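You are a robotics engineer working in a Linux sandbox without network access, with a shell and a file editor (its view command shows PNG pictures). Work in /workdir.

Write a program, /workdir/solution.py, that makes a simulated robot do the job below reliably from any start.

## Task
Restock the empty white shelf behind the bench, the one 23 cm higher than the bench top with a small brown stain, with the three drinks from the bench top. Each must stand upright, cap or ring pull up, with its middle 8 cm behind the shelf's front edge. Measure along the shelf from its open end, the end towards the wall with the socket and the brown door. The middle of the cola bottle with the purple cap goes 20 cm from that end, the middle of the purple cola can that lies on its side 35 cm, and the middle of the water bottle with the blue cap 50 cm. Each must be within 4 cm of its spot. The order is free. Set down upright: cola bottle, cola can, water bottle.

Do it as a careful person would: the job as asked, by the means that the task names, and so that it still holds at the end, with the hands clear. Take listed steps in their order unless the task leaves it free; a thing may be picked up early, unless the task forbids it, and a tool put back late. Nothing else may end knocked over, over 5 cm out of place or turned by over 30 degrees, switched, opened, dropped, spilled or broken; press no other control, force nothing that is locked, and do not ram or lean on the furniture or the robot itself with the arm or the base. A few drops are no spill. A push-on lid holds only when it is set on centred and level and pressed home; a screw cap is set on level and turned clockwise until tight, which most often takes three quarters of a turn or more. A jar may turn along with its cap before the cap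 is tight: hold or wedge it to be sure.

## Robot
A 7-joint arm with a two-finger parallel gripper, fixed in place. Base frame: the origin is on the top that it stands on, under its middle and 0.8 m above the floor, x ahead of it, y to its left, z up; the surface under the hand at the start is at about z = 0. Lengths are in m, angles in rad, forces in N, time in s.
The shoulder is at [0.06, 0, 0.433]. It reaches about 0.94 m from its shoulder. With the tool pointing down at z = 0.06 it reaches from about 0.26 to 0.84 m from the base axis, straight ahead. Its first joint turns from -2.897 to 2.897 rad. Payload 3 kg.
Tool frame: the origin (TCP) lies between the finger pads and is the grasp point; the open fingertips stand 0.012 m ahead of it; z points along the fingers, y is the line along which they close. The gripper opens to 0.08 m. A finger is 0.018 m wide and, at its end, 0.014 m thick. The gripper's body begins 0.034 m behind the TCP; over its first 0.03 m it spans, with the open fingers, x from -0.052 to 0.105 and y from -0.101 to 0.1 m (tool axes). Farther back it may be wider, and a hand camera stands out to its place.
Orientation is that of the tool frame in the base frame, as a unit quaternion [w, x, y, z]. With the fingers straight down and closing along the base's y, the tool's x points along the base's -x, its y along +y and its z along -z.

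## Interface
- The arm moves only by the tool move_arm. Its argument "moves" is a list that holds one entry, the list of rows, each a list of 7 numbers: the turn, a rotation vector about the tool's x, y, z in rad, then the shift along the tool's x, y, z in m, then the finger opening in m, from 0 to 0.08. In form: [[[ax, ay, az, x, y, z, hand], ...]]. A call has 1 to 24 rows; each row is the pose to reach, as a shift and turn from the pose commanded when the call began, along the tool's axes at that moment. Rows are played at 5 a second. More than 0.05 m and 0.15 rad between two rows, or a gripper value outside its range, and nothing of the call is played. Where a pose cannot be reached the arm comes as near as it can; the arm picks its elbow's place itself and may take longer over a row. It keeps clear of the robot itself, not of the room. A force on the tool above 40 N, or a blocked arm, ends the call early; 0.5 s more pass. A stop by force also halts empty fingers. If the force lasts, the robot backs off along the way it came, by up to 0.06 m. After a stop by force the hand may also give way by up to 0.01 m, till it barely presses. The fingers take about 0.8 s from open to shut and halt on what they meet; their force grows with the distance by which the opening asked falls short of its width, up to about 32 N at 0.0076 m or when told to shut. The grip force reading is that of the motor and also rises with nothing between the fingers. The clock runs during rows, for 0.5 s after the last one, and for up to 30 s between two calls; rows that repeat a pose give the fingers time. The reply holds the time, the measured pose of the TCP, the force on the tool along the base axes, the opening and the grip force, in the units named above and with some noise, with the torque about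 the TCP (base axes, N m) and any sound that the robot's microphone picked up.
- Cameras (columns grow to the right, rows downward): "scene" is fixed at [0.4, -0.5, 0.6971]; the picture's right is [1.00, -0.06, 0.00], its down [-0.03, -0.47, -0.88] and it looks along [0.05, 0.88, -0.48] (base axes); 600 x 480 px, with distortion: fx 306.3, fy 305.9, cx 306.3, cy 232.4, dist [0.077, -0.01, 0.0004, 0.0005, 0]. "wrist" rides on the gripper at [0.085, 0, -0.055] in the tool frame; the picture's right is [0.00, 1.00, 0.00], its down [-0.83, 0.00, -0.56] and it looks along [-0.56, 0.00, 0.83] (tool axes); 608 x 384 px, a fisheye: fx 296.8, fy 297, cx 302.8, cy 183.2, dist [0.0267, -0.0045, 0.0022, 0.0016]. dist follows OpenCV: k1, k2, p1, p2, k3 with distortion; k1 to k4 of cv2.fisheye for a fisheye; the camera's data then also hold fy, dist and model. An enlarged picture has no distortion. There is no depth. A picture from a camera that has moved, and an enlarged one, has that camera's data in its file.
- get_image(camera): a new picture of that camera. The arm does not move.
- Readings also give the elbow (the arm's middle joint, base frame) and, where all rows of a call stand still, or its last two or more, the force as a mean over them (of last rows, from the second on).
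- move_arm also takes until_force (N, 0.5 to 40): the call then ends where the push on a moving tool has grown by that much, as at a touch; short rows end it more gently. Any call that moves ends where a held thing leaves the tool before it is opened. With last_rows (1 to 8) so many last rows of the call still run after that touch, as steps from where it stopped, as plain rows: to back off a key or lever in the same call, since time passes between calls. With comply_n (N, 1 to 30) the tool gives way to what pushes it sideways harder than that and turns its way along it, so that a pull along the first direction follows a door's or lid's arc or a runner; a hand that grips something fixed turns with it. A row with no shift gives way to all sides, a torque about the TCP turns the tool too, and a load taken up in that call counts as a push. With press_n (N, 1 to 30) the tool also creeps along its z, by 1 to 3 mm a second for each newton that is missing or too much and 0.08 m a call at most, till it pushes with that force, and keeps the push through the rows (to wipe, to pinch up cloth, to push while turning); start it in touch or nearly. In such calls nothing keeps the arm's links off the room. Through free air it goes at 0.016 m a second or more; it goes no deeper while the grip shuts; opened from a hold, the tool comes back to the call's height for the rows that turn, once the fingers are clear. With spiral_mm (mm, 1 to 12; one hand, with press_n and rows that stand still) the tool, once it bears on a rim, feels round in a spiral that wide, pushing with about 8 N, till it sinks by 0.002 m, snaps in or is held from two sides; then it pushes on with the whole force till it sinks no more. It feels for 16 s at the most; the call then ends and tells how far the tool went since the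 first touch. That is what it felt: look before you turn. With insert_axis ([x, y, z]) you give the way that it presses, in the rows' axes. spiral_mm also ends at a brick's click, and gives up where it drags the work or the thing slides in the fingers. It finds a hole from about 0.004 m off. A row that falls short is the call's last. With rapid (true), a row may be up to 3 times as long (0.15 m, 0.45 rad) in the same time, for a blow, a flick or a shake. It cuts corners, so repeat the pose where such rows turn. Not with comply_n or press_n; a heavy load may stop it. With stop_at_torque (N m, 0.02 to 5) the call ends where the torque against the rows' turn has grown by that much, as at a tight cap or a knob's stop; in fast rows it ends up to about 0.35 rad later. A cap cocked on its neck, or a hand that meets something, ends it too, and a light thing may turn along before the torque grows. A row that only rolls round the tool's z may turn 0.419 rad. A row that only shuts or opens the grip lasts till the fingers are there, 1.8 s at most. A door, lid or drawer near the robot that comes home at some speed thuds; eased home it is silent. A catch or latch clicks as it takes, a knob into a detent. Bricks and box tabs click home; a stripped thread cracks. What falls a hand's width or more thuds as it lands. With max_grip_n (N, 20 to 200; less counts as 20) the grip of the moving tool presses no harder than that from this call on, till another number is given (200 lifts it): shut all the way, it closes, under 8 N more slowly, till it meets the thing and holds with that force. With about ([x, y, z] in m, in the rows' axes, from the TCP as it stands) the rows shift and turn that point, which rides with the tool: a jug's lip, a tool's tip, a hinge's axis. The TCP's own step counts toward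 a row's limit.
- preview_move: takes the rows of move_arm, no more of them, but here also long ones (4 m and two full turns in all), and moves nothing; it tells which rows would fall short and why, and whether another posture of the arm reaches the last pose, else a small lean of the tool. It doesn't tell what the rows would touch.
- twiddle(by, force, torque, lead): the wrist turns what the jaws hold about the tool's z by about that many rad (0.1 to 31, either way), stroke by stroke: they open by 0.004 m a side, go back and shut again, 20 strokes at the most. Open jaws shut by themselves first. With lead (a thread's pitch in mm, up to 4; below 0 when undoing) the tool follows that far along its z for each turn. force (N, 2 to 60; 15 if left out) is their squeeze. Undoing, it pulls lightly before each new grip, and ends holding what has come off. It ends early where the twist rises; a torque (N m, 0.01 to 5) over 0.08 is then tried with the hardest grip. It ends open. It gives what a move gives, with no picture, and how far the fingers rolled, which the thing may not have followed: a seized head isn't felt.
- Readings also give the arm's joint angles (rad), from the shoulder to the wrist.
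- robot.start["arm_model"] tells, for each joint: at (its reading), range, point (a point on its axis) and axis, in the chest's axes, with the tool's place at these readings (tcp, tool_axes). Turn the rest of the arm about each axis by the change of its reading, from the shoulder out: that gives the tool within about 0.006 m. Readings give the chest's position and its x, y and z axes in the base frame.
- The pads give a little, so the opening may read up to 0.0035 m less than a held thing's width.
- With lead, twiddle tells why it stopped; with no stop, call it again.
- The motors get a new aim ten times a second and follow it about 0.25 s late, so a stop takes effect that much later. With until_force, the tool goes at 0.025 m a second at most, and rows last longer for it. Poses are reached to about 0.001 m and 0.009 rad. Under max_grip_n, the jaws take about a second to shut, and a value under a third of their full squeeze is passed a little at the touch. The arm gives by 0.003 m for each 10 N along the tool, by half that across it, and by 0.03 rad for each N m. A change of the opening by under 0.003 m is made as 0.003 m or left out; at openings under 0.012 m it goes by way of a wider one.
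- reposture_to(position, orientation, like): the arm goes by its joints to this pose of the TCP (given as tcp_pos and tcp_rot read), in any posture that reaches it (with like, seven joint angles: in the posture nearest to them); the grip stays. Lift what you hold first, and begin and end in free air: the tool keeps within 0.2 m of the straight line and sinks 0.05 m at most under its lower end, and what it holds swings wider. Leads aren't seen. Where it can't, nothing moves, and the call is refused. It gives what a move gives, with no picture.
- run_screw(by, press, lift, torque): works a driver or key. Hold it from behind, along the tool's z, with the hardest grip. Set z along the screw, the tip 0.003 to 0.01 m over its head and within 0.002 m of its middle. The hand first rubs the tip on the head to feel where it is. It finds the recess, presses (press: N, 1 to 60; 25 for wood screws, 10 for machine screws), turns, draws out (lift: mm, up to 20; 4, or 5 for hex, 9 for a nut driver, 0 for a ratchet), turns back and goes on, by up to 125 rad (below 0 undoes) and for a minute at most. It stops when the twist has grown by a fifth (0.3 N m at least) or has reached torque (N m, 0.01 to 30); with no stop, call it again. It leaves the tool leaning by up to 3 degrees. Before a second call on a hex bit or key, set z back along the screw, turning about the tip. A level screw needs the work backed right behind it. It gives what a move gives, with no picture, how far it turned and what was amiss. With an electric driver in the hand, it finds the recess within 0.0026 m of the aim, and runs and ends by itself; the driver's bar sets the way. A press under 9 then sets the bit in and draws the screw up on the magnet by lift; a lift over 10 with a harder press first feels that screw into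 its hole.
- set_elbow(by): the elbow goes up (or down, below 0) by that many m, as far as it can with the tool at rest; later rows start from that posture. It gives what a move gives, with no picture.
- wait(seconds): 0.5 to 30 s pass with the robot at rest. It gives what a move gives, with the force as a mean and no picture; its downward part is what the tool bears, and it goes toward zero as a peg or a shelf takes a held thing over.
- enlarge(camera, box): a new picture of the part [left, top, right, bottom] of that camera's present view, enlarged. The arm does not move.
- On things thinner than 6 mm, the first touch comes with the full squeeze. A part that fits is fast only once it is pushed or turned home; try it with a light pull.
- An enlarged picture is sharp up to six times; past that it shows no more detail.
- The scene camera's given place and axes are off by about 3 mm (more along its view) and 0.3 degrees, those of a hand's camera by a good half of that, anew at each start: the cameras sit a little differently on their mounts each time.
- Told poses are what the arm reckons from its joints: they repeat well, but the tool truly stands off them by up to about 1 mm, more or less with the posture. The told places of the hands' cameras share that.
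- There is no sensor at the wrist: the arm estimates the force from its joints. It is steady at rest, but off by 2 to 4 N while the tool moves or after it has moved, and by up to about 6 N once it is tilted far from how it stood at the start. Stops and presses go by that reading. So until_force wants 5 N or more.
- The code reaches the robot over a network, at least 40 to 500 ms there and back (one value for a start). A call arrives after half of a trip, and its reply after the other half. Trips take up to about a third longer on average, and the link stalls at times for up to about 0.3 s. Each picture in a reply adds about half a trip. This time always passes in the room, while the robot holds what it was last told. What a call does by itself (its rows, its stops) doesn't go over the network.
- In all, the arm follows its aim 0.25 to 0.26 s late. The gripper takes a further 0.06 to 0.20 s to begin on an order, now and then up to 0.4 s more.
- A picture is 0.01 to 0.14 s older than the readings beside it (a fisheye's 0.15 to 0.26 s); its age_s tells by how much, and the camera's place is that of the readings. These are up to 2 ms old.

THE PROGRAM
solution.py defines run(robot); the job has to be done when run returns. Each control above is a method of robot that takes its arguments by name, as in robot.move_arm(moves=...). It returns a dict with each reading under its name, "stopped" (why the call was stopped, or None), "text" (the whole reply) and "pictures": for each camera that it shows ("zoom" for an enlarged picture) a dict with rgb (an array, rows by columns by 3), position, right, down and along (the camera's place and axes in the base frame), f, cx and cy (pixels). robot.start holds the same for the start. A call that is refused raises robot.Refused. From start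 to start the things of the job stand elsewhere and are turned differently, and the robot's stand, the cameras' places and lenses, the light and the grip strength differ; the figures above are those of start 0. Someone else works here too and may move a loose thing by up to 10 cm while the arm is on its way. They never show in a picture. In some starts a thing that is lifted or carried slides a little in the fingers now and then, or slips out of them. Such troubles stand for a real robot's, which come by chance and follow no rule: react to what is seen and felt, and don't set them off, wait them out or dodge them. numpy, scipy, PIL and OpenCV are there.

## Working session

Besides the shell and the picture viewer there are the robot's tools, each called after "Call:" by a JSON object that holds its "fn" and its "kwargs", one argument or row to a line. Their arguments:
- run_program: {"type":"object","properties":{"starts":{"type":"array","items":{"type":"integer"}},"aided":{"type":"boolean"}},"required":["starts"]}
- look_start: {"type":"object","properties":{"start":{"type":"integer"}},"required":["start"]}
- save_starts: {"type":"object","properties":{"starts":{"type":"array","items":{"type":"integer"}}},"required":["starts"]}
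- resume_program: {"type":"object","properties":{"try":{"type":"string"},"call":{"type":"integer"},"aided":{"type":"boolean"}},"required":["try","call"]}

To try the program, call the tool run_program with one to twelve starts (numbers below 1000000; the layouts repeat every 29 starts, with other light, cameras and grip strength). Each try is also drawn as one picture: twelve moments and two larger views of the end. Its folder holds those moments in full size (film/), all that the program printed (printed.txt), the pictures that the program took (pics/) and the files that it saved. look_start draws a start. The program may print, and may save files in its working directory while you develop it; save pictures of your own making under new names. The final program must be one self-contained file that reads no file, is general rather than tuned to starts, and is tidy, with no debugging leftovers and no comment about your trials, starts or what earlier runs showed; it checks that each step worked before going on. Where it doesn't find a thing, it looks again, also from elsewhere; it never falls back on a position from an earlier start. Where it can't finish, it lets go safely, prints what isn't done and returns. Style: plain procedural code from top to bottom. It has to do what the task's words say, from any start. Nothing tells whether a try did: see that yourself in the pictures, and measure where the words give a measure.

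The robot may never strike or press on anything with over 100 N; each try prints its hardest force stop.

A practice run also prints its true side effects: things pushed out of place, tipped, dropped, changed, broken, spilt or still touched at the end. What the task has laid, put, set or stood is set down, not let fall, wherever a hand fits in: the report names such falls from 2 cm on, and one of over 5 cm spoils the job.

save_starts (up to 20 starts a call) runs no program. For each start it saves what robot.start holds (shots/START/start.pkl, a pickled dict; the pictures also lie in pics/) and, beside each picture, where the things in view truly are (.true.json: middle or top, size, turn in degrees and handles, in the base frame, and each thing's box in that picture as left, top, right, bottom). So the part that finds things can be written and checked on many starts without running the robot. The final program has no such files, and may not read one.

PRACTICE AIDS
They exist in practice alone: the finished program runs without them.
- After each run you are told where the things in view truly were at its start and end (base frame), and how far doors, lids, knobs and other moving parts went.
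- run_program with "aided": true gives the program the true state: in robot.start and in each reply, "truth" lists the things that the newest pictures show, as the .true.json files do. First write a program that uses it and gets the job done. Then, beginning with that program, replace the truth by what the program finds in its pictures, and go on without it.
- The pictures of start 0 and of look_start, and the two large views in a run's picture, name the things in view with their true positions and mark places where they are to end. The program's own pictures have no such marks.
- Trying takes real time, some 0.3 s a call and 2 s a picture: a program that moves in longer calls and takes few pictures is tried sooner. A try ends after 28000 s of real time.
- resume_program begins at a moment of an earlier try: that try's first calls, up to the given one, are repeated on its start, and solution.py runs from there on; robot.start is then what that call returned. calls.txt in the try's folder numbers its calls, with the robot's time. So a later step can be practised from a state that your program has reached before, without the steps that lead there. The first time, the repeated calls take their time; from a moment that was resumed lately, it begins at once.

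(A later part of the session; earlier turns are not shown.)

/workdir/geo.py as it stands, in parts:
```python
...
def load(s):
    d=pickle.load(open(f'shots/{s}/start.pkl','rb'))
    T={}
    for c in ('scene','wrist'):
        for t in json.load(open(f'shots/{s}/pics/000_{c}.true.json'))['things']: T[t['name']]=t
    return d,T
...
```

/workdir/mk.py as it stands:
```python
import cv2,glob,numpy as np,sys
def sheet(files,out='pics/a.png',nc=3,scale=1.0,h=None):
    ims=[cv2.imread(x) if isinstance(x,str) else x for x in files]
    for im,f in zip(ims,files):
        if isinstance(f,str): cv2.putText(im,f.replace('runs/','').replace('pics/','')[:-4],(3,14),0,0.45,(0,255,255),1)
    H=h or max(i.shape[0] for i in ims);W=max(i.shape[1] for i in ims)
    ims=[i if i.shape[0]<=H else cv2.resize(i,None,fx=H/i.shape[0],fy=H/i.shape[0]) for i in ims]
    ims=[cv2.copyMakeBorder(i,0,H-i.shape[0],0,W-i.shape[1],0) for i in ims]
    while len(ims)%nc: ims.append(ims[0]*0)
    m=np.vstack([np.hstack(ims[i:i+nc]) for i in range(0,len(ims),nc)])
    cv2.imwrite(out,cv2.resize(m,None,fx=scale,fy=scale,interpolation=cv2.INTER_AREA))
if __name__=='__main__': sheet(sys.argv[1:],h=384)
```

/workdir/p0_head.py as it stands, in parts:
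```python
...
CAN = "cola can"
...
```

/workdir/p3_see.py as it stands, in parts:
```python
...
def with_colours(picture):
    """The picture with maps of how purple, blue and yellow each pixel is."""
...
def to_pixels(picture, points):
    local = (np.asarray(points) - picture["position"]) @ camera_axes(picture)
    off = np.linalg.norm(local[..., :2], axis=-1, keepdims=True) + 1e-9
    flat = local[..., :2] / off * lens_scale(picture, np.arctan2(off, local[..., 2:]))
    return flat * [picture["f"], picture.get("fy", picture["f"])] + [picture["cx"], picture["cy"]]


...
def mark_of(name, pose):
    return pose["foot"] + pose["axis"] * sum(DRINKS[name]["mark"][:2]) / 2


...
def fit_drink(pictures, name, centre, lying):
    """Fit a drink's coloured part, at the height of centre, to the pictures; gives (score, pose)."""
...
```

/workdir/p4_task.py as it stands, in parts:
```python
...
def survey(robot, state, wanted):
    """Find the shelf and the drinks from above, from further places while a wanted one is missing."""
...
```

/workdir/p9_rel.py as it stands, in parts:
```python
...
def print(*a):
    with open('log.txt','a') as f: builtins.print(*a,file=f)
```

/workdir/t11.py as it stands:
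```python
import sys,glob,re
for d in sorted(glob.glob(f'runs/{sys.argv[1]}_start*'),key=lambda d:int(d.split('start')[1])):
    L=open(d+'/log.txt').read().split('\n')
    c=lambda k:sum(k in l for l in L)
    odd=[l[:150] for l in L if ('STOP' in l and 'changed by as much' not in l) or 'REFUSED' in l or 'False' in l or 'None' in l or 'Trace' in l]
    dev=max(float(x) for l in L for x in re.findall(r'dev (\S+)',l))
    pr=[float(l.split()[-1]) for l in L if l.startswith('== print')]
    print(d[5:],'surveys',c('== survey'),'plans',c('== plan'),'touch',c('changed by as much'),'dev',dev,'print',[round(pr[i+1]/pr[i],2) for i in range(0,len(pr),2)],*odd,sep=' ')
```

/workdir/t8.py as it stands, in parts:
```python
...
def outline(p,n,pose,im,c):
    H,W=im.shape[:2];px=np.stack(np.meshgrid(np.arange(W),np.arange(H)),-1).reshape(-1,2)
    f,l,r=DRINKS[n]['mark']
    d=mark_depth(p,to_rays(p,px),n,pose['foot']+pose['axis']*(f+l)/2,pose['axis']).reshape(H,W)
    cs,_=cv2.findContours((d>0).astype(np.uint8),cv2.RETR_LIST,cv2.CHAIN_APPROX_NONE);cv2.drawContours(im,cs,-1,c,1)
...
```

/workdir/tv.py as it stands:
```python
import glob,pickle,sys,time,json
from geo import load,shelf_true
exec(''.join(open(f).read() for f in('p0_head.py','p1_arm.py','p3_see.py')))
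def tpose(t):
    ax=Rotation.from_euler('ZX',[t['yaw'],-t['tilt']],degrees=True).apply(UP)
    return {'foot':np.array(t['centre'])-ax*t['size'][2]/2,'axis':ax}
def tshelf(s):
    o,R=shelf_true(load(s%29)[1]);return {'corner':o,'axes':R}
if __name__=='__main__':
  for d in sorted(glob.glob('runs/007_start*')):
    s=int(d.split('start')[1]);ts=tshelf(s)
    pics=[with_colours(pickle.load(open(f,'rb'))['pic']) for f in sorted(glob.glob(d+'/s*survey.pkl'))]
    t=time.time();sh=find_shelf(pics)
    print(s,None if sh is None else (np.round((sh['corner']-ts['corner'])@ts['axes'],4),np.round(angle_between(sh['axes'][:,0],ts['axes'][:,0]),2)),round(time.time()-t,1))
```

Call:
{"fn": "run_program", "kwargs": {
  "starts": [200,201,202,203,204,205,206,207,208,209,210,211]
}}

```text
start 200: the program ran to its end; ended at 151 s after 101 calls; force stops 0; side effects: none; picture: runs/012_start200/film.png
truly, at the start (base frame, m): cola bottle middle [0.37, 0.386, 0.113], turned 1.0 degrees; bench rack drinks shelf top [0.812, 0.38, 0.23], turned 0.0 degrees; cola can middle [0.355, 0.607, 0.033], turned 0.0 degrees; water bottle middle [0.498, 0.261, 0.107], turned 11.0 degrees; lid middle [0.498, 0.261, 0.21], turned 11.0 degrees; bottle cap middle [0.37, 0.386, 0.221], turned 1.0 degrees; spray bottle trigger middle [0.535, -0.153, 0.225], turned to -0.0 degrees (shut 0.0, open 20.0)
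truly, at the end (base frame, m): cola bottle middle [0.696, -0.015, 0.343], turned -34.0 degrees; bench rack drinks shelf top [0.812, 0.38, 0.23], turned 0.0 degrees; cola can middle [0.706, 0.131, 0.288], turned -86.0 degrees; water bottle middle [0.696, 0.281, 0.337], turned 11.0 degrees
truly, parts that move: spray bottle trigger turns from 0 (shut) to 20 (open) degrees: -0 at the start, -0 to -0 on the way, -0 at the end; kitchen scale tare button slides from 0 (shut) to 2 (open) mm: -0 at the start, -0 to -0 on the way, -0 at the end; ring pull turns from 0 (shut) to 100 (open) degrees: -0 at the start, -0 to -0 on the way, -0 at the end
Done: the three drinks stand on their spots.

start 201: the program ran to its end; ended at 125 s after 77 calls; force stops 0; side effects: none; picture: runs/012_start201/film.png
truly, at the start (base frame, m): cola bottle middle [0.42, 0.385, 0.113], turned -92.0 degrees; bench rack drinks shelf top [0.812, 0.28, 0.23], turned 0.0 degrees; cola can middle [0.355, 0.507, 0.033], turned 0.0 degrees; water bottle middle [0.548, 0.158, 0.107], turned 17.0 degrees; lid middle [0.548, 0.158, 0.21], turned 17.0 degrees; spray bottle trigger middle [0.535, -0.253, 0.225], turned to -0.0 degrees (shut 0.0, open 20.0)
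truly, at the end (base frame, m): cola bottle middle [0.698, -0.118, 0.343], turned -127.0 degrees; bench rack drinks shelf top [0.812, 0.28, 0.23], turned 0.0 degrees; cola can middle [0.699, 0.033, 0.288], turned -96.0 degrees; water bottle middle [0.699, 0.184, 0.337], turned 22.0 degrees
truly, parts that move: spray bottle trigger turns from 0 (shut) to 20 (open) degrees: -0 at the start, -0 to -0 on the way, -0 at the end; kitchen scale tare button slides from 0 (shut) to 2 (open) mm: -0 at the start, -0 to -0 on the way, -0 at the end; ring pull turns from 0 (shut) to 100 (open) degrees: -0 at the start, -0 to -0 on the way, -0 at the end
Done: the three drinks stand on their spots.

start 202: the program ran to its end; ended at 134 s after 78 calls; force stops 0; side effects: none; picture: runs/012_start202/film.png
truly, at the start (base frame, m): cola bottle middle [0.217, 0.295, 0.113], turned 35.0 degrees; bench rack drinks shelf top [0.812, 0.33, 0.23], turned 0.0 degrees; cola can middle [0.355, 0.557, 0.033], turned 0.0 degrees; water bottle middle [0.542, 0.468, 0.107], turned -155.0 degrees; bottle cap middle [0.217, 0.295, 0.221], turned 35.0 degrees
truly, at the end (base frame, m): cola bottle middle [0.702, -0.068, 0.343], turned 40.0 degrees; bench rack drinks shelf top [0.812, 0.33, 0.23], turned 0.0 degrees; cola can middle [0.707, 0.079, 0.288], turned -91.0 degrees; water bottle middle [0.701, 0.231, 0.337], turned -170.0 degrees; bottle cap middle [0.702, -0.068, 0.451], turned 40.0 degrees; spray bottle trigger middle [0.535, -0.203, 0.225], turned to -0.0 degrees (shut 0.0, open 20.0)
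truly, parts that move: spray bottle trigger turns from 0 (shut) to 20 (open) degrees: -0 at the start, -0 to -0 on the way, -0 at the end; kitchen scale tare button slides from 0 (shut) to 2 (open) mm: -0 at the start, -0 to -0 on the way, -0 at the end; ring pull turns from 0 (shut) to 100 (open) degrees: -0 at the start, -0 to -0 on the way, -0 at the end
Done: the three drinks stand on their spots.

start 203: the program ran to its end; ended at 181 s after 136 calls; force stops 0; side effects: none; picture: runs/012_start203/film.png
truly, at the start (base frame, m): cola bottle middle [0.272, 0.312, 0.113], turned 110.0 degrees; bench rack drinks shelf top [0.812, 0.38, 0.23], turned 0.0 degrees; cola can middle [0.355, 0.607, 0.033], turned 0.0 degrees; water bottle middle [0.356, 0.488, 0.107], turned 177.0 degrees; bottle cap middle [0.272, 0.312, 0.221], turned 110.0 degrees; lid middle [0.356, 0.488, 0.21], turned 177.0 degrees
truly, at the end (base frame, m): cola bottle middle [0.694, -0.019, 0.343], turned 124.0 degrees; bench rack drinks shelf top [0.812, 0.38, 0.23], turned 0.0 degrees; cola can middle [0.698, 0.13, 0.288], turned -97.0 degrees; water bottle middle [0.696, 0.28, 0.337], turned 141.0 degrees
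truly, parts that move: spray bottle trigger turns from 0 (shut) to 20 (open) degrees: -0 at the start, -0 to -0 on the way, -0 at the end; kitchen scale tare button slides from 0 (shut) to 2 (open) mm: -0 at the start, -0 to -0 on the way, -0 at the end; ring pull turns from 0 (shut) to 100 (open) degrees: -0 at the start, -0 to -0 on the way, -0 at the end
Done: the three drinks stand on their spots.

start 204: the program ran to its end; ended at 136 s after 78 calls; force stops 0; side effects: none; picture: runs/012_start204/film.png
truly, at the start (base frame, m): cola bottle middle [0.56, 0.229, 0.113], turned 99.0 degrees; bench rack drinks shelf top [0.812, 0.28, 0.23], turned 0.0 degrees; cola can middle [0.355, 0.507, 0.033], turned 0.0 degrees; water bottle middle [0.52, 0.589, 0.107], turned 104.0 degrees; spray bottle trigger middle [0.535, -0.253, 0.225], turned to -0.0 degrees (shut 0.0, open 20.0)
truly, at the end (base frame, m): cola bottle middle [0.694, -0.12, 0.343], turned 83.0 degrees; bench rack drinks shelf top [0.812, 0.28, 0.23], turned 0.0 degrees; cola can middle [0.698, 0.028, 0.288], turned -97.0 degrees; water bottle middle [0.699, 0.179, 0.337], turned 78.0 degrees
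truly, parts that move: spray bottle trigger turns from 0 (shut) to 20 (open) degrees: -0 at the start, -0 to -0 on the way, -0 at the end; kitchen scale tare button slides from 0 (shut) to 2 (open) mm: -0 at the start, -0 to -0 on the way, -0 at the end; ring pull turns from 0 (shut) to 100 (open) degrees: -0 at the start, -0 to -0 on the way, -0 at the end
Done: the three drinks stand on their spots.

start 205: the program ran to its end; ended at 151 s after 95 calls; force stops 0; side effects: none; picture: runs/012_start205/film.png
truly, at the start (base frame, m): cola bottle middle [0.2, 0.391, 0.113], turned -24.0 degrees; bench rack drinks shelf top [0.812, 0.43, 0.23], turned 0.0 degrees; cola can middle [0.355, 0.657, 0.033], turned 0.0 degrees; water bottle middle [0.537, 0.584, 0.107], turned 40.0 degrees; bottle cap middle [0.2, 0.391, 0.221], turned -24.0 degrees; lid middle [0.537, 0.584, 0.21], turned 40.0 degrees
truly, at the end (base frame, m): cola bottle middle [0.694, 0.035, 0.343], turned -28.0 degrees; bench rack drinks shelf top [0.812, 0.43, 0.23], turned 0.0 degrees; cola can middle [0.698, 0.181, 0.288], turned -85.0 degrees; water bottle middle [0.696, 0.332, 0.337], turned 25.0 degrees
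truly, parts that move: spray bottle trigger turns from 0 (shut) to 20 (open) degrees: -0 at the start, -0 to -0 on the way, -0 at the end; kitchen scale tare button slides from 0 (shut) to 2 (open) mm: -0 at the start, -0 to -0 on the way, -0 at the end; ring pull turns from 0 (shut) to 100 (open) degrees: -0 at the start, -0 to -0 on the way, -0 at the end
Not done: the water bottle doesn't stand on its spot.

start 206: the program ran to its end; ended at 138 s after 100 calls; force stops 0; side effects: none; picture: runs/012_start206/film.png
truly, at the start (base frame, m): cola bottle middle [0.18, 0.328, 0.113], turned 63.0 degrees; bench rack drinks shelf top [0.812, 0.38, 0.23], turned 0.0 degrees; cola can middle [0.355, 0.607, 0.033], turned 0.0 degrees; water bottle middle [0.564, 0.402, 0.107], turned 178.0 degrees; spray bottle trigger middle [0.535, -0.153, 0.225], turned to -0.0 degrees (shut 0.0, open 20.0)
truly, at the end (base frame, m): cola bottle middle [0.702, -0.02, 0.343], turned 57.0 degrees; bench rack drinks shelf top [0.812, 0.38, 0.23], turned 0.0 degrees; cola can middle [0.71, 0.132, 0.288], turned -87.0 degrees; water bottle middle [0.702, 0.279, 0.337], turned 173.0 degrees
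truly, parts that move: spray bottle trigger turns from 0 (shut) to 20 (open) degrees: -0 at the start, -0 to -0 on the way, -0 at the end; ring pull turns from 0 (shut) to 100 (open) degrees: -0 at the start, -0 to -0 on the way, -0 at the end; kitchen scale tare button slides from 0 (shut) to 2 (open) mm: -0 at the start, -0 to -0 on the way, -0 at the end
Done: the three drinks stand on their spots.

start 207: the program ran to its end; ended at 139 s after 90 calls; force stops 0; side effects: none; picture: runs/012_start207/film.png
truly, at the start (base frame, m): cola bottle middle [0.424, 0.082, 0.113], turned 102.0 degrees; bench rack drinks shelf top [0.808, -0.341, 0.23], turned -45.0 degrees; cola can middle [0.645, 0.143, 0.033], turned -45.0 degrees; water bottle middle [0.767, 0.031, 0.107], turned 179.0 degrees; bottle cap middle [0.424, 0.082, 0.221], turned 102.0 degrees
truly, at the end (base frame, m): cola bottle middle [0.442, -0.543, 0.343], turned 102.0 degrees; bench rack drinks shelf top [0.808, -0.341, 0.23], turned -45.0 degrees; cola can middle [0.548, -0.44, 0.288], turned -137.0 degrees; water bottle middle [0.655, -0.332, 0.337], turned 149.0 degrees; bottle cap middle [0.442, -0.543, 0.451], turned 102.0 degrees; spray bottle trigger middle [0.235, -0.522, 0.225], turned to -0.0 degrees (shut 0.0, open 20.0); ring pull middle [0.548, -0.44, 0.344], turned to -0.0 degrees (shut 0.0, open 100.0); lid middle [0.655, -0.332, 0.44], turned 149.0 degrees
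truly, parts that move: spray bottle trigger turns from 0 (shut) to 20 (open) degrees: -0 at the start, -0 to -0 on the way, -0 at the end; ring pull turns from 0 (shut) to 100 (open) degrees: -0 at the start, -0 to -0 on the way, -0 at the end; kitchen scale tare button slides from 0 (shut) to 2 (open) mm: -0 at the start, -0 to -0 on the way, -0 at the end
Done: the three drinks stand on their spots.

start 208: the program ran to its end; ended at 122 s after 76 calls; force stops 0; side effects: none; picture: runs/012_start208/film.png
truly, at the start (base frame, m): cola bottle middle [0.359, 0.187, 0.113], turned -89.0 degrees; bench rack drinks shelf top [0.878, -0.27, 0.23], turned -45.0 degrees; cola can middle [0.716, 0.214, 0.033], turned -45.0 degrees; water bottle middle [0.728, 0.032, 0.107], turned -44.0 degrees; bottle cap middle [0.359, 0.187, 0.221], turned -89.0 degrees; spray bottle trigger middle [0.305, -0.451, 0.225], turned to -0.0 degrees (shut 0.0, open 20.0)
truly, at the end (base frame, m): cola bottle middle [0.512, -0.469, 0.343], turned -100.0 degrees; bench rack drinks shelf top [0.878, -0.27, 0.23], turned -45.0 degrees; cola can middle [0.628, -0.376, 0.288], turned -132.0 degrees; water bottle middle [0.723, -0.256, 0.337], turned -65.0 degrees
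truly, parts that move: spray bottle trigger turns from 0 (shut) to 20 (open) degrees: -0 at the start, -0 to -0 on the way, -0 at the end; left bench drawer slides from 0 (shut) to 380 (open) mm: 0 at the start, 0 to 0 on the way, 0 at the end; ring pull turns from 0 (shut) to 100 (open) degrees: -0 at the start, -0 to -0 on the way, -0 at the end
Done: the three drinks stand on their spots.

start 209: the program ran to its end; ended at 124 s after 77 calls; force stops 0; side effects: none; picture: runs/012_start209/film.png
truly, at the start (base frame, m): cola bottle middle [0.179, 0.413, 0.113], turned 154.0 degrees; bench rack drinks shelf top [0.812, 0.33, 0.23], turned 0.0 degrees; cola can middle [0.355, 0.557, 0.033], turned 0.0 degrees; water bottle middle [0.574, 0.543, 0.107], turned -141.0 degrees; spray bottle trigger middle [0.535, -0.203, 0.225], turned to -0.0 degrees (shut 0.0, open 20.0)
truly, at the end (base frame, m): cola bottle middle [0.697, -0.071, 0.343], turned 129.0 degrees; bench rack drinks shelf top [0.812, 0.33, 0.23], turned 0.0 degrees; cola can middle [0.7, 0.079, 0.288], turned -92.0 degrees; water bottle middle [0.697, 0.231, 0.337], turned -156.0 degrees; bottle cap middle [0.697, -0.071, 0.451], turned 129.0 degrees; spray bottle trigger middle [0.535, -0.203, 0.225], turned to -0.0 degrees (shut 0.0, open 20.0)
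truly, parts that move: spray bottle trigger turns from 0 (shut) to 20 (open) degrees: -0 at the start, -0 to -0 on the way, -0 at the end; ring pull turns from 0 (shut) to 100 (open) degrees: -0 at the start, -0 to -0 on the way, -0 at the end; kitchen scale tare button slides from 0 (shut) to 2 (open) mm: -0 at the start, -0 to -0 on the way, -0 at the end
Done: the three drinks stand on their spots.

start 210: the program ran to its end; ended at 201 s after 101 calls; force stops 0; side effects: none; picture: runs/012_start210/film.png
truly, at the start (base frame, m): cola bottle middle [0.179, 0.253, 0.113], turned -179.0 degrees; bench rack drinks shelf top [0.812, 0.43, 0.23], turned 0.0 degrees; cola can middle [0.355, 0.657, 0.033], turned 0.0 degrees; water bottle middle [0.46, 0.743, 0.107], turned 21.0 degrees; spray bottle trigger middle [0.535, -0.103, 0.225], turned to -0.0 degrees (shut 0.0, open 20.0); spray bottle middle [0.535, -0.14, 0.135], turned -90.0 degrees
truly, at the end (base frame, m): cola bottle middle [0.702, 0.028, 0.343], turned -134.0 degrees; bench rack drinks shelf top [0.812, 0.43, 0.23], turned 0.0 degrees; cola can middle [0.703, 0.179, 0.288], turned -86.0 degrees; water bottle middle [0.703, 0.329, 0.337], turned -14.0 degrees
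truly, parts that move: spray bottle trigger turns from 0 (shut) to 20 (open) degrees: -0 at the start, -0 to -0 on the way, -0 at the end; kitchen scale tare button slides from 0 (shut) to 2 (open) mm: -0 at the start, -0 to -0 on the way, -0 at the end; ink pad lid turns from 0 (shut) to 180 (open) degrees: 180 at the start, 180 to 180 on the way, 180 at the end; ring pull turns from 0 (shut) to 100 (open) degrees: -0 at the start, -0 to -0 on the way, -0 at the end
Done: the three drinks stand on their spots.

start 211: the program ran to its end; ended at 137 s after 88 calls; force stops 0; side effects: none; picture: runs/012_start211/film.png
truly, at the start (base frame, m): cola bottle middle [0.39, -0.069, 0.113], turned -70.0 degrees; bench rack drinks shelf top [0.808, -0.341, 0.23], turned -45.0 degrees; cola can middle [0.645, 0.143, 0.033], turned -45.0 degrees; water bottle middle [0.742, 0.11, 0.107], turned -28.0 degrees; bottle cap middle [0.39, -0.069, 0.221], turned -70.0 degrees
truly, at the end (base frame, m): cola bottle middle [0.445, -0.539, 0.343], turned -30.0 degrees; bench rack drinks shelf top [0.808, -0.341, 0.23], turned -45.0 degrees; cola can middle [0.55, -0.437, 0.288], turned -136.0 degrees; water bottle middle [0.656, -0.33, 0.337], turned -58.0 degrees; bottle cap middle [0.445, -0.539, 0.451], turned -30.0 degrees; spray bottle trigger middle [0.235, -0.522, 0.225], turned to -0.0 degrees (shut 0.0, open 20.0); ring pull middle [0.55, -0.436, 0.344], turned to -0.0 degrees (shut 0.0, open 100.0); lid middle [0.656, -0.33, 0.44], turned -58.0 degrees
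truly, parts that move: kitchen scale tare button slides from 0 (shut) to 2 (open) mm: -0 at the start, -0 to -0 on the way, -0 at the end; spray bottle trigger turns from 0 (shut) to 20 (open) degrees: -0 at the start, -0 to -0 on the way, -0 at the end; ring pull turns from 0 (shut) to 100 (open) degrees: -0 at the start, -0 to -0 on the way, -0 at the end
Done: the three drinks stand on their spots.
```

```bash
cd /workdir && python3 t11.py 012; for s in 205 203; do echo $s; grep -E '^== (found|survey|plan)|^====' runs/012_start$s/log.txt | cut -c1-200; done
```

```text
012_start200 surveys 2 plans 3 touch 4 dev 0.14 print [1.61, 1.54] 2 get_image None None w None F None   s01_survey 4 get_image None None w None F None   s02_survey 6 get_image None None w None F None   s03_survey 8 get_image None None w None F None   s04_survey 12 get_image None None w None F None   s05_look 14 get_image None None w None F None   s06_look 26 get_image None None w None F None   s07_look 28 get_image None None w None F None   s08_look 30 get_image None None w None F None   s09_look 42 get_image None None w None F None   s10_look 46 get_image None None w None F None   s11_look 47 enlarge None None w None F None   s12_zoom 49 get_image None None w None F None   s13_look 65 get_image None None w None F None   s14_look 66 enlarge None None w None F None   s15_zoom 71 get_image None None w None F None   s16_survey 73 get_image None None w None F None   s17_survey 75 get_image None None w None F None   s18_survey 77 get_image None None w None F None   s19_survey 79 get_image None None w None F None   s20_survey 81 get_image None None w None F None   s21_survey 83 get_image None None w None F None   s22_survey 85 get_image None None w None F None   s23_survey 87 get_image None None w None F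 None   s24_survey 88 reposture_to REFUSED it found no way there; nothing moved 90 reposture_to REFUSED it found no way there; nothing moved 93 get_image None None w None F None   s25_survey 95 get_image None None w None F None   s26_survey 97 get_image None None w None F None   s27_survey 99 get_image None None w None F None   s28_survey 101 get_image None None w None F None   s29_survey
012_start201 surveys 2 plans 3 touch 3 dev 0.24 print [1.75, 1.32] 2 get_image None None w None F None   s01_survey 4 get_image None None w None F None   s02_survey 6 get_image None None w None F None   s03_survey 8 get_image None None w None F None   s04_survey 12 get_image None None w None F None   s05_look 14 get_image None None w None F None   s06_look 26 get_image None None w None F None   s07_look 28 get_image None None w None F None   s08_look 30 get_image None None w None F None   s09_look 42 get_image None None w None F None   s10_look 46 get_image None None w None F None   s11_look 47 enlarge None None w None F None   s12_zoom 49 get_image None None w None F None   s13_look 65 get_image None None w None F None   s14_look 66 enlarge None None w None F None   s15_zoom 71 get_image None None w None F None   s16_survey 73 get_image None None w None F None   s17_survey 75 get_image None None w None F None   s18_survey 77 get_image None None w None F None   s19_survey
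012_start202 surveys 2 plans 3 touch 3 dev 0.25 print [1.74, 1.4] 2 get_image None None w None F None   s01_survey 4 get_image None None w None F None   s02_survey 6 get_image None None w None F None   s03_survey 8 get_image None None w None F None   s04_survey 12 get_image None None w None F None   s05_look 14 get_image None None w None F None   s06_look 27 get_image None None w None F None   s07_look 29 get_image None None w None F None   s08_look 31 get_image None None w None F None   s09_look 43 get_image None None w None F None   s10_look 47 get_image None None w None F None   s11_look 48 enlarge None None w None F None   s12_zoom 50 get_image None None w None F None   s13_look 66 get_image None None w None F None   s14_look 67 enlarge None None w None F None   s15_zoom 72 get_image None None w None F None   s16_survey 74 get_image None None w None F None   s17_survey 76 get_image None None w None F None   s18_survey 78 get_image None None w None F None   s19_survey
012_start203 surveys 3 plans 3 touch 4 dev 0.09 print [1.63, 1.36] 2 get_image None None w None F None   s01_survey 4 get_image None None w None F None   s02_survey 6 get_image None None w None F None   s03_survey 8 get_image None None w None F None   s04_survey 10 get_image None None w None F None   s05_survey 12 get_image None None w None F None   s06_survey 14 get_image None None w None F None   s07_survey 16 get_image None None w None F None   s08_survey 18 get_image None None w None F None   s09_survey 19 reposture_to REFUSED it found no way there; nothing moved 21 reposture_to REFUSED it found no way there; nothing moved 24 get_image None None w None F None   s10_survey 26 get_image None None w None F None   s11_survey 28 get_image None None w None F None   s12_survey 30 get_image None None w None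 F None   s13_survey 32 get_image None None w None F None   s14_survey 37 get_image None None w None F None   s15_look 39 get_image None None w None F None   s16_look 52 get_image None None w None F None   s17_look 54 get_image None None w None F None   s18_look 56 get_image None None w None F None   s19_look 68 get_image None None w None F None   s20_look 71 get_image None None w None F None   s21_survey 73 get_image None None w None F None   s22_survey 75 get_image None None w None F None   s23_survey 77 get_image None None w None F None   s24_survey 82 get_image None None w None F None   s25_look 83 enlarge None None w None F None   s26_zoom 85 get_image None None w None F None   s27_look 101 get_image None None w None F None   s28_look 102 enlarge None None w None F None   s29_zoom 106 get_image None None w None F None   s30_survey 108 get_image None None w None F None   s31_survey 110 get_image None None w None F None   s32_survey 112 get_image None None w None F None   s33_survey 114 get_image None None w None F None   s34_survey 116 get_image None None w None F None   s35_survey 118 get_image None None w None F None   s36_survey 120 get_image None None w None F None   s37_survey 122 get_image None None w None F None   s38_survey 123 reposture_to REFUSED it found no way there; nothing moved 125 reposture_to REFUSED it found no way there; nothing moved 128 get_image None None w None F None   s39_survey 130 get_image None None w None F None   s40_survey 132 get_image None None w None F None   s41_survey 134 get_image None None w None F None   s42_survey 136 get_image None None w None F None   s43_survey
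012_start204 surveys 2 plans 3 touch 3 dev 0.34 print [1.71, 1.34] 2 get_image None None w None F None   s01_survey 4 get_image None None w None F None   s02_survey 6 get_image None None w None F None   s03_survey 8 get_image None None w None F None   s04_survey 12 get_image None None w None F None   s05_look 14 get_image None None w None F None   s06_look 26 get_image None None w None F None   s07_look 29 get_image None None w None F None   s08_look 31 get_image None None w None F None   s09_look 43 get_image None None w None F None   s10_look 47 get_image None None w None F None   s11_look 48 enlarge None None w None F None   s12_zoom 50 get_image None None w None F None   s13_look 66 get_image None None w None F None   s14_look 67 enlarge None None w None F None   s15_zoom 72 get_image None None w None F None   s16_survey 74 get_image None None w None F None   s17_survey 76 get_image None None w None F None   s18_survey 78 get_image None None w None F None   s19_survey
012_start205 surveys 4 plans 5 touch 3 dev 0.09 print [1.52, 1.48] 2 get_image None None w None F None   s01_survey 4 get_image None None w None F None   s02_survey 6 get_image None None w None F None   s03_survey 8 get_image None None w None F None   s04_survey 12 get_image None None w None F None   s05_look 14 get_image None None w None F None   s06_look 27 get_image None None w None F None   s07_look 30 get_image None None w None F None   s08_look 32 get_image None None w None F None   s09_look 44 get_image None None w None F None   s10_look 48 get_image None None w None F None   s11_look 49 enlarge None None w None F None   s12_zoom 51 get_image None None w None F None   s13_look 67 get_image None None w None F None   s14_look 68 enlarge None None w None F None   s15_zoom 73 get_image None None w None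 F None   s16_survey 75 get_image None None w None F None   s17_survey 77 get_image None None w None F None   s18_survey 79 get_image None None w None F None   s19_survey == plan water bottle None 0.5s 81 get_image None None w None F None   s20_survey 83 get_image None None w None F None   s21_survey 85 get_image None None w None F None   s22_survey 87 get_image None None w None F None   s23_survey == plan water bottle None 0.5s 89 get_image None None w None F None   s24_survey 91 get_image None None w None F None   s25_survey 93 get_image None None w None F None   s26_survey 95 get_image None None w None F None   s27_survey
012_start206 surveys 2 plans 3 touch 3 dev 0.12 print [1.75, 1.51] 2 get_image None None w None F None   s01_survey 4 get_image None None w None F None   s02_survey 6 get_image None None w None F None   s03_survey 8 get_image None None w None F None   s04_survey 10 get_image None None w None F None   s05_look 12 get_image None None w None F None   s06_look 25 get_image None None w None F None   s07_look 27 get_image None None w None F None   s08_look 29 get_image None None w None F None   s09_look 41 get_image None None w None F None   s10_look 45 get_image None None w None F None   s11_look 46 enlarge None None w None F None   s12_zoom 48 get_image None None w None F None   s13_look 64 get_image None None w None F None   s14_look 65 enlarge None None w None F None   s15_zoom 70 get_image None None w None F None   s16_survey 72 get_image None None w None F None   s17_survey 74 get_image None None w None F None   s18_survey 76 get_image None None w None F None   s19_survey 78 get_image None None w None F None   s20_survey 80 get_image None None w None F None   s21_survey 82 get_image None None w None F None   s22_survey 84 get_image None None w None F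 None   s23_survey 86 get_image None None w None F None   s24_survey 87 reposture_to REFUSED it found no way there; nothing moved 89 reposture_to REFUSED it found no way there; nothing moved 92 get_image None None w None F None   s25_survey 94 get_image None None w None F None   s26_survey 96 get_image None None w None F None   s27_survey 98 get_image None None w None F None   s28_survey 100 get_image None None w None F None   s29_survey
012_start207 surveys 2 plans 3 touch 3 dev 0.07 print [1.76, 1.43] 3 get_image None None w None F None   s01_survey 5 get_image None None w None F None   s02_survey 7 get_image None None w None F None   s03_survey 9 get_image None None w None F None   s04_survey 12 get_image None None w None F None   s05_look 14 get_image None None w None F None   s06_look 27 get_image None None w None F None   s07_look 30 get_image None None w None F None   s08_look 32 get_image None None w None F None   s09_look 44 get_image None None w None F None   s10_look 49 get_image None None w None F None   s11_look 50 enlarge None None w None F None   s12_zoom 52 get_image None None w None F None   s13_look 68 get_image None None w None F None   s14_look 69 enlarge None None w None F None   s15_zoom 74 get_image None None w None F None   s16_survey 76 get_image None None w None F None   s17_survey 78 get_image None None w None F None   s18_survey 80 get_image None None w None F None   s19_survey 82 get_image None None w None F None   s20_survey 84 get_image None None w None F None   s21_survey 86 get_image None None w None F None   s22_survey 88 get_image None None w None F None   s23_survey 90 get_image None None w None F None   s24_survey
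012_start208 surveys 2 plans 3 touch 4 dev 0.07 print [1.77, 1.47] 2 get_image None None w None F None   s01_survey 4 get_image None None w None F None   s02_survey 6 get_image None None w None F None   s03_survey 8 get_image None None w None F None   s04_survey 10 get_image None None w None F None   s05_look 12 get_image None None w None F None   s06_look 25 get_image None None w None F None   s07_look 27 get_image None None w None F None   s08_look 29 get_image None None w None F None   s09_look 41 get_image None None w None F None   s10_look 45 get_image None None w None F None   s11_look 46 enlarge None None w None F None   s12_zoom 48 get_image None None w None F None   s13_look 64 get_image None None w None F None   s14_look 65 enlarge None None w None F None   s15_zoom 70 get_image None None w None F None   s16_survey 72 get_image None None w None F None   s17_survey 74 get_image None None w None F None   s18_survey 76 get_image None None w None F None   s19_survey
012_start209 surveys 2 plans 3 touch 3 dev 0.27 print [1.68, 1.36] 2 get_image None None w None F None   s01_survey 4 get_image None None w None F None   s02_survey 6 get_image None None w None F None   s03_survey 8 get_image None None w None F None   s04_survey 11 get_image None None w None F None   s05_look 13 get_image None None w None F None   s06_look 25 get_image None None w None F None   s07_look 28 get_image None None w None F None   s08_look 30 get_image None None w None F None   s09_look 42 get_image None None w None F None   s10_look 46 get_image None None w None F None   s11_look 47 enlarge None None w None F None   s12_zoom 49 get_image None None w None F None   s13_look 65 get_image None None w None F None   s14_look 66 enlarge None None w None F None   s15_zoom 71 get_image None None w None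 F None   s16_survey 73 get_image None None w None F None   s17_survey 75 get_image None None w None F None   s18_survey 77 get_image None None w None F None   s19_survey
012_start210 surveys 2 plans 3 touch 3 dev 0.13 print [1.62, 1.44] 2 get_image None None w None F None   s01_survey 4 get_image None None w None F None   s02_survey 6 get_image None None w None F None   s03_survey 8 get_image None None w None F None   s04_survey 10 get_image None None w None F None   s05_look 12 get_image None None w None F None   s06_look 25 get_image None None w None F None   s07_look 28 get_image None None w None F None   s08_look 30 get_image None None w None F None   s09_look 43 get_image None None w None F None   s10_look 47 get_image None None w None F None   s11_look 48 enlarge None None w None F None   s12_zoom 50 get_image None None w None F None   s13_look 65 get_image None None w None F None   s14_look 66 enlarge None None w None F None   s15_zoom 71 get_image None None w None F None   s16_survey 73 get_image None None w None F None   s17_survey 75 get_image None None w None F None   s18_survey 77 get_image None None w None F None   s19_survey 79 get_image None None w None F None   s20_survey 81 get_image None None w None F None   s21_survey 83 get_image None None w None F None   s22_survey 85 get_image None None w None F None   s23_survey 87 get_image None None w None F None   s24_survey 88 reposture_to REFUSED it found no way there; nothing moved 90 reposture_to REFUSED it found no way there; nothing moved 93 get_image None None w None F None   s25_survey 95 get_image None None w None F None   s26_survey 97 get_image None None w None F None   s27_survey 99 get_image None None w None F None   s28_survey 101 get_image None None w None F None   s29_survey
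012_start211 surveys 2 plans 3 touch 3 dev 0.09 print [1.58, 1.48] 3 get_image None None w None F None   s01_survey 5 get_image None None w None F None   s02_survey 7 get_image None None w None F None   s03_survey 9 get_image None None w None F None   s04_survey 11 get_image None None w None F None   s05_look 13 get_image None None w None F None   s06_look 26 get_image None None w None F None   s07_look 28 get_image None None w None F None   s08_look 30 get_image None None w None F None   s09_look 42 get_image None None w None F None   s10_look 47 get_image None None w None F None   s11_look 48 enlarge None None w None F None   s12_zoom 50 get_image None None w None F None   s13_look 66 get_image None None w None F None   s14_look 67 enlarge None None w None F None   s15_zoom 72 get_image None None w None F None   s16_survey 74 get_image None None w None F None   s17_survey 76 get_image None None w None F None   s18_survey 78 get_image None None w None F None   s19_survey 80 get_image None None w None F None   s20_survey 82 get_image None None w None F None   s21_survey 84 get_image None None w None F None   s22_survey 86 get_image None None w None F None   s23_survey 88 get_image None None w None F None   s24_survey
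205
== survey ['cola bottle', 'water bottle', 'cola can']
== found {'cola bottle': '[0.199 0.387 0.   ] [0. 0. 1.]', 'water bottle': '[0.532 0.578 0.   ] [0. 0. 1.]', 'cola can': '[0.351 0.595 0.033] [0.02 1.   0.  ]'}
==== restock cola bottle
== plan cola bottle ((40, 0.218, 0.0), 0, -5, array([ 1.47, -0.1 ,  0.19,  2.65, -1.07,  1.03, -0.69]), array([ 0.49, -0.51, -0.5 ,  2.65, -1.39,  0.25, -1.86])) 0.2s
==== restock water bottle
== plan water bottle ((40, 0.207, 0.0), 10, -5, array([ 1.1 ,  0.51, -0.12,  1.86, -1.38,  0.56, -1.15]), array([ 0.94, -0.09, -0.23,  2.26, -1.2 ,  0.65, -1.46])) 0.2s
==== restock cola can
== plan cola can ((0, 0.064, 0.001), 0, -5, array([ 0.55,  0.88,  0.86,  1.4 , -0.69,  1.17, -3.19]), array([ 0.55,  0.04,  0.06,  2.68, -2.4 ,  1.25, -0.28])) 0.2s
== survey ['cola bottle', 'water bottle', 'cola can']
== found {'cola bottle': '[0.686 0.034 0.23 ] [0. 0. 1.]', 'water bottle': '[0.792 0.435 0.262] [0.72 0.69 0.  ]', 'cola can': '[0.697 0.181 0.23 ] [0. 0. 1.]'}
==== restock cola bottle
==== restock water bottle
== plan water bottle None 0.5s
==== restock cola can
== survey ['cola bottle', 'water bottle', 'cola can']
== found {'cola bottle': '[0.686 0.034 0.23 ] [0. 0. 1.]', 'water bottle': '[0.793 0.441 0.262] [0.74 0.67 0.  ]', 'cola can': '[0.698 0.181 0.23 ] [0. 0. 1.]'}
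==== restock cola bottle
==== restock water bottle
== plan water bottle None 0.5s
==== restock cola can
== survey ['cola bottle', 'water bottle', 'cola can']
== found {'cola bottle': '[0.686 0.034 0.23 ] [0. 0. 1.]', 'water bottle': '[0.793 0.439 0.262] [0.74 0.67 0.  ]', 'cola can': '[0.697 0.181 0.23 ] [0. 0. 1.]'}
203
== survey ['cola bottle', 'water bottle', 'cola can']
== found {'cola bottle': '[0.273 0.312 0.   ] [0. 0. 1.]', 'water bottle': '[0.356 0.486 0.   ] [0. 0. 1.]'}
==== restock cola bottle
== plan cola bottle ((40, 0.218, 0.0), 340, -5, array([ 1.  , -0.15,  0.46,  2.69, -0.93,  1.07, -0.67]), array([ 0.23, -0.48, -0.41,  2.68, -1.25,  0.09, -2.06])) 0.2s
==== restock water bottle
== plan water bottle ((40, 0.207, 0.0), 30, -5, array([ 1.06,  0.05,  0.04,  2.48, -1.94,  0.46, -0.77]), array([ 0.81, -0.18, -0.19,  2.35, -1.24,  0.59, -1.48])) 0.2s
==== restock cola can
== survey ['cola can']
== found {'cola bottle': '[ 0.685 -0.02   0.23 ] [0. 0. 1.]', 'cola can': '[0.349 0.546 0.033] [0.06 1.   0.  ]'}
== plan cola can ((0, 0.064, 0.001), 0, -15, array([ 0.4 ,  0.76,  0.91,  1.64, -0.66,  1.07, -3.15]), array([ 0.41,  0.08,  0.21,  2.64, -2.21,  1.32, -0.35])) 0.2s
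== survey ['cola bottle', 'water bottle', 'cola can']
== found {'cola bottle': '[ 0.685 -0.02   0.23 ] [0. 0. 1.]', 'cola can': '[0.697 0.129 0.23 ] [0. 0. 1.]', 'water bottle': '[0.691 0.277 0.23 ] [0. 0. 1.]'}
```

View /workdir/runs/012_start205/film.png

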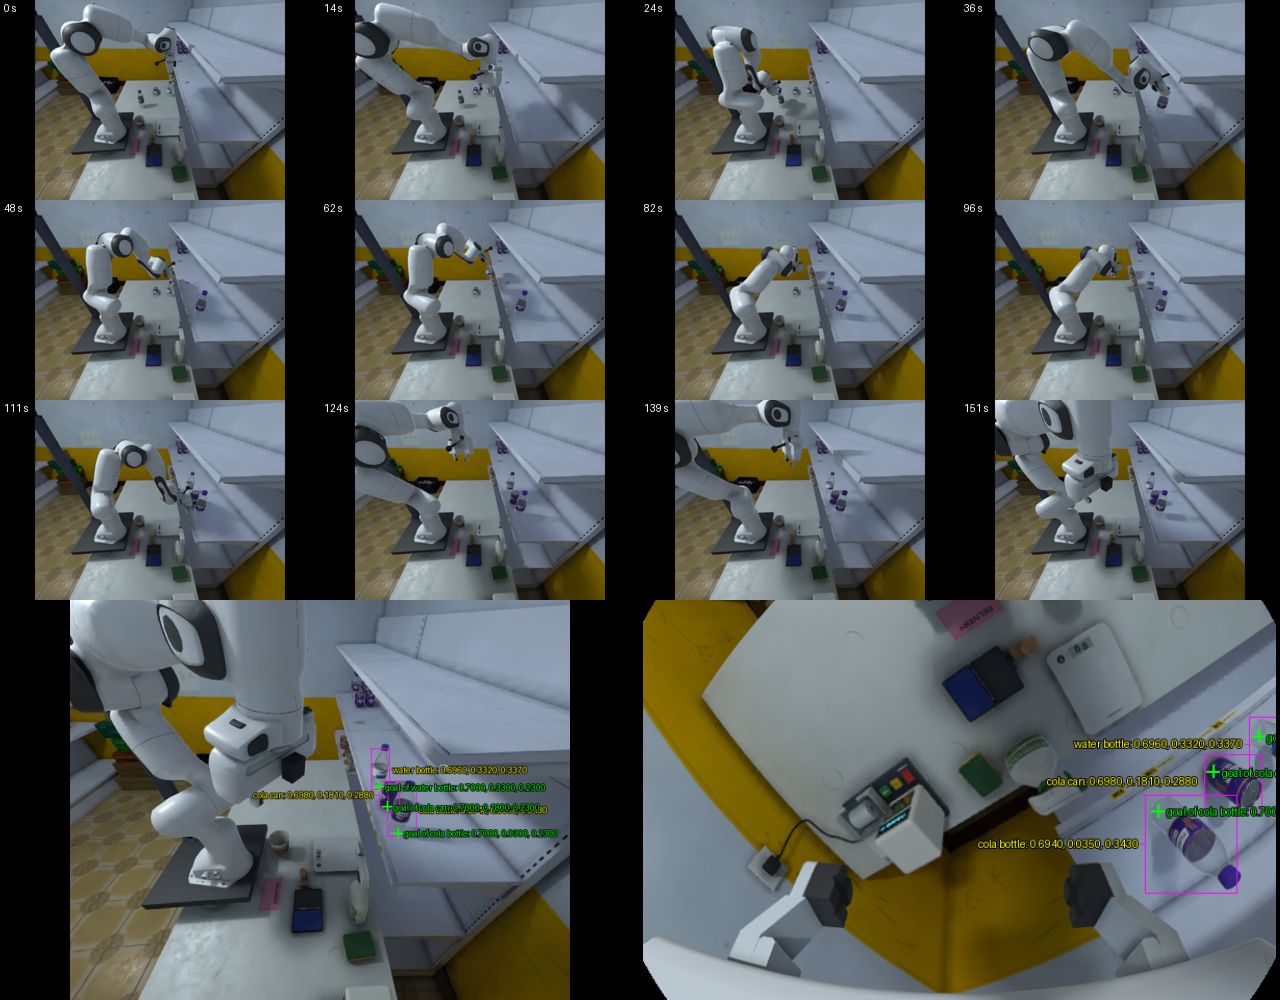

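```bash
cd /workdir && sed -i "s/ or 'None' in l or 'Trace' in l/ or (l.startswith('==') and 'None' in l) or 'Trace' in l/; s/'touch',c('changed by as much')/'touch',c('changed by as much'),'pics',c('_survey')/" t11.py && grep -B3 -A2 REFUSED runs/012_start206/log.txt | cut -c1-150 | head -8; cat > t6.py <<'E'
from t8 import *
fs=sorted(glob.glob('runs/012_start203/s*survey.pkl'))[:4]
pics=[with_colours(pickle.load(open(f,'rb'))['pic']) for f in fs];ts=tshelf(203)
tp={'foot':np.array([0.355,0.607-0.057,0.033]),'axis':np.array([0,1.,0])}
print(fit_drink(pics,CAN,mark_of(CAN,tp),True),[fit_drink([p],CAN,mark_of(CAN,tp),True)[0] for p in pics])
ims=[]
for p in pics[:3]:
    u=to_pixels(p,mark_of(CAN,tp)).astype(int);im=p['rgb'][...,::-1].copy();m=cv2.cvtColor((p['purple']*255).astype(np.uint8),cv2.COLOR_GRAY2BGR);outline(p,CAN,tp,m,(0,0,255))
    for i in (im,m): ims.append(cv2.resize(cv2.getRectSubPix(i,(100,100),(float(u[0]),float(u[1]))),None,fx=3,fy=3))
sheet(ims,nc=6)
E
python3 t6.py
```

```text
84 get_image None None w None F None   s23_survey
85 reposture_to 125.3 [0.1555, 0.3575, 0.5294] w 0.0801 F [-1.6, 1.1, -1.1]   dev 0.03
86 get_image None None w None F None   s24_survey
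87 reposture_to REFUSED it found no way there; nothing moved
88 wait 127.3 [0.1558, 0.3572, 0.5293] w 0.0801 F [-1.3, 1.4, -1.2]   
89 reposture_to REFUSED it found no way there; nothing moved
90 wait 128.9 [0.1558, 0.3572, 0.5293] w 0.0801 F [-1.5, 1.5, -1.3]   
91 reposture_to 130.3 [0.2107, 0.2596, 0.7001] w 0.0801 F [-1.7, 0.6, -1.7]   dev 0.04
(np.float32(0.4019841), {'foot': array([0.3492434 , 0.55042832, 0.033     ]), 'axis': array([0.08083584, 0.99672743, 0.        ])}) [np.float32(0.74648076), np.float32(0.31142938), np.float32(0.084498234), 0.0]
```

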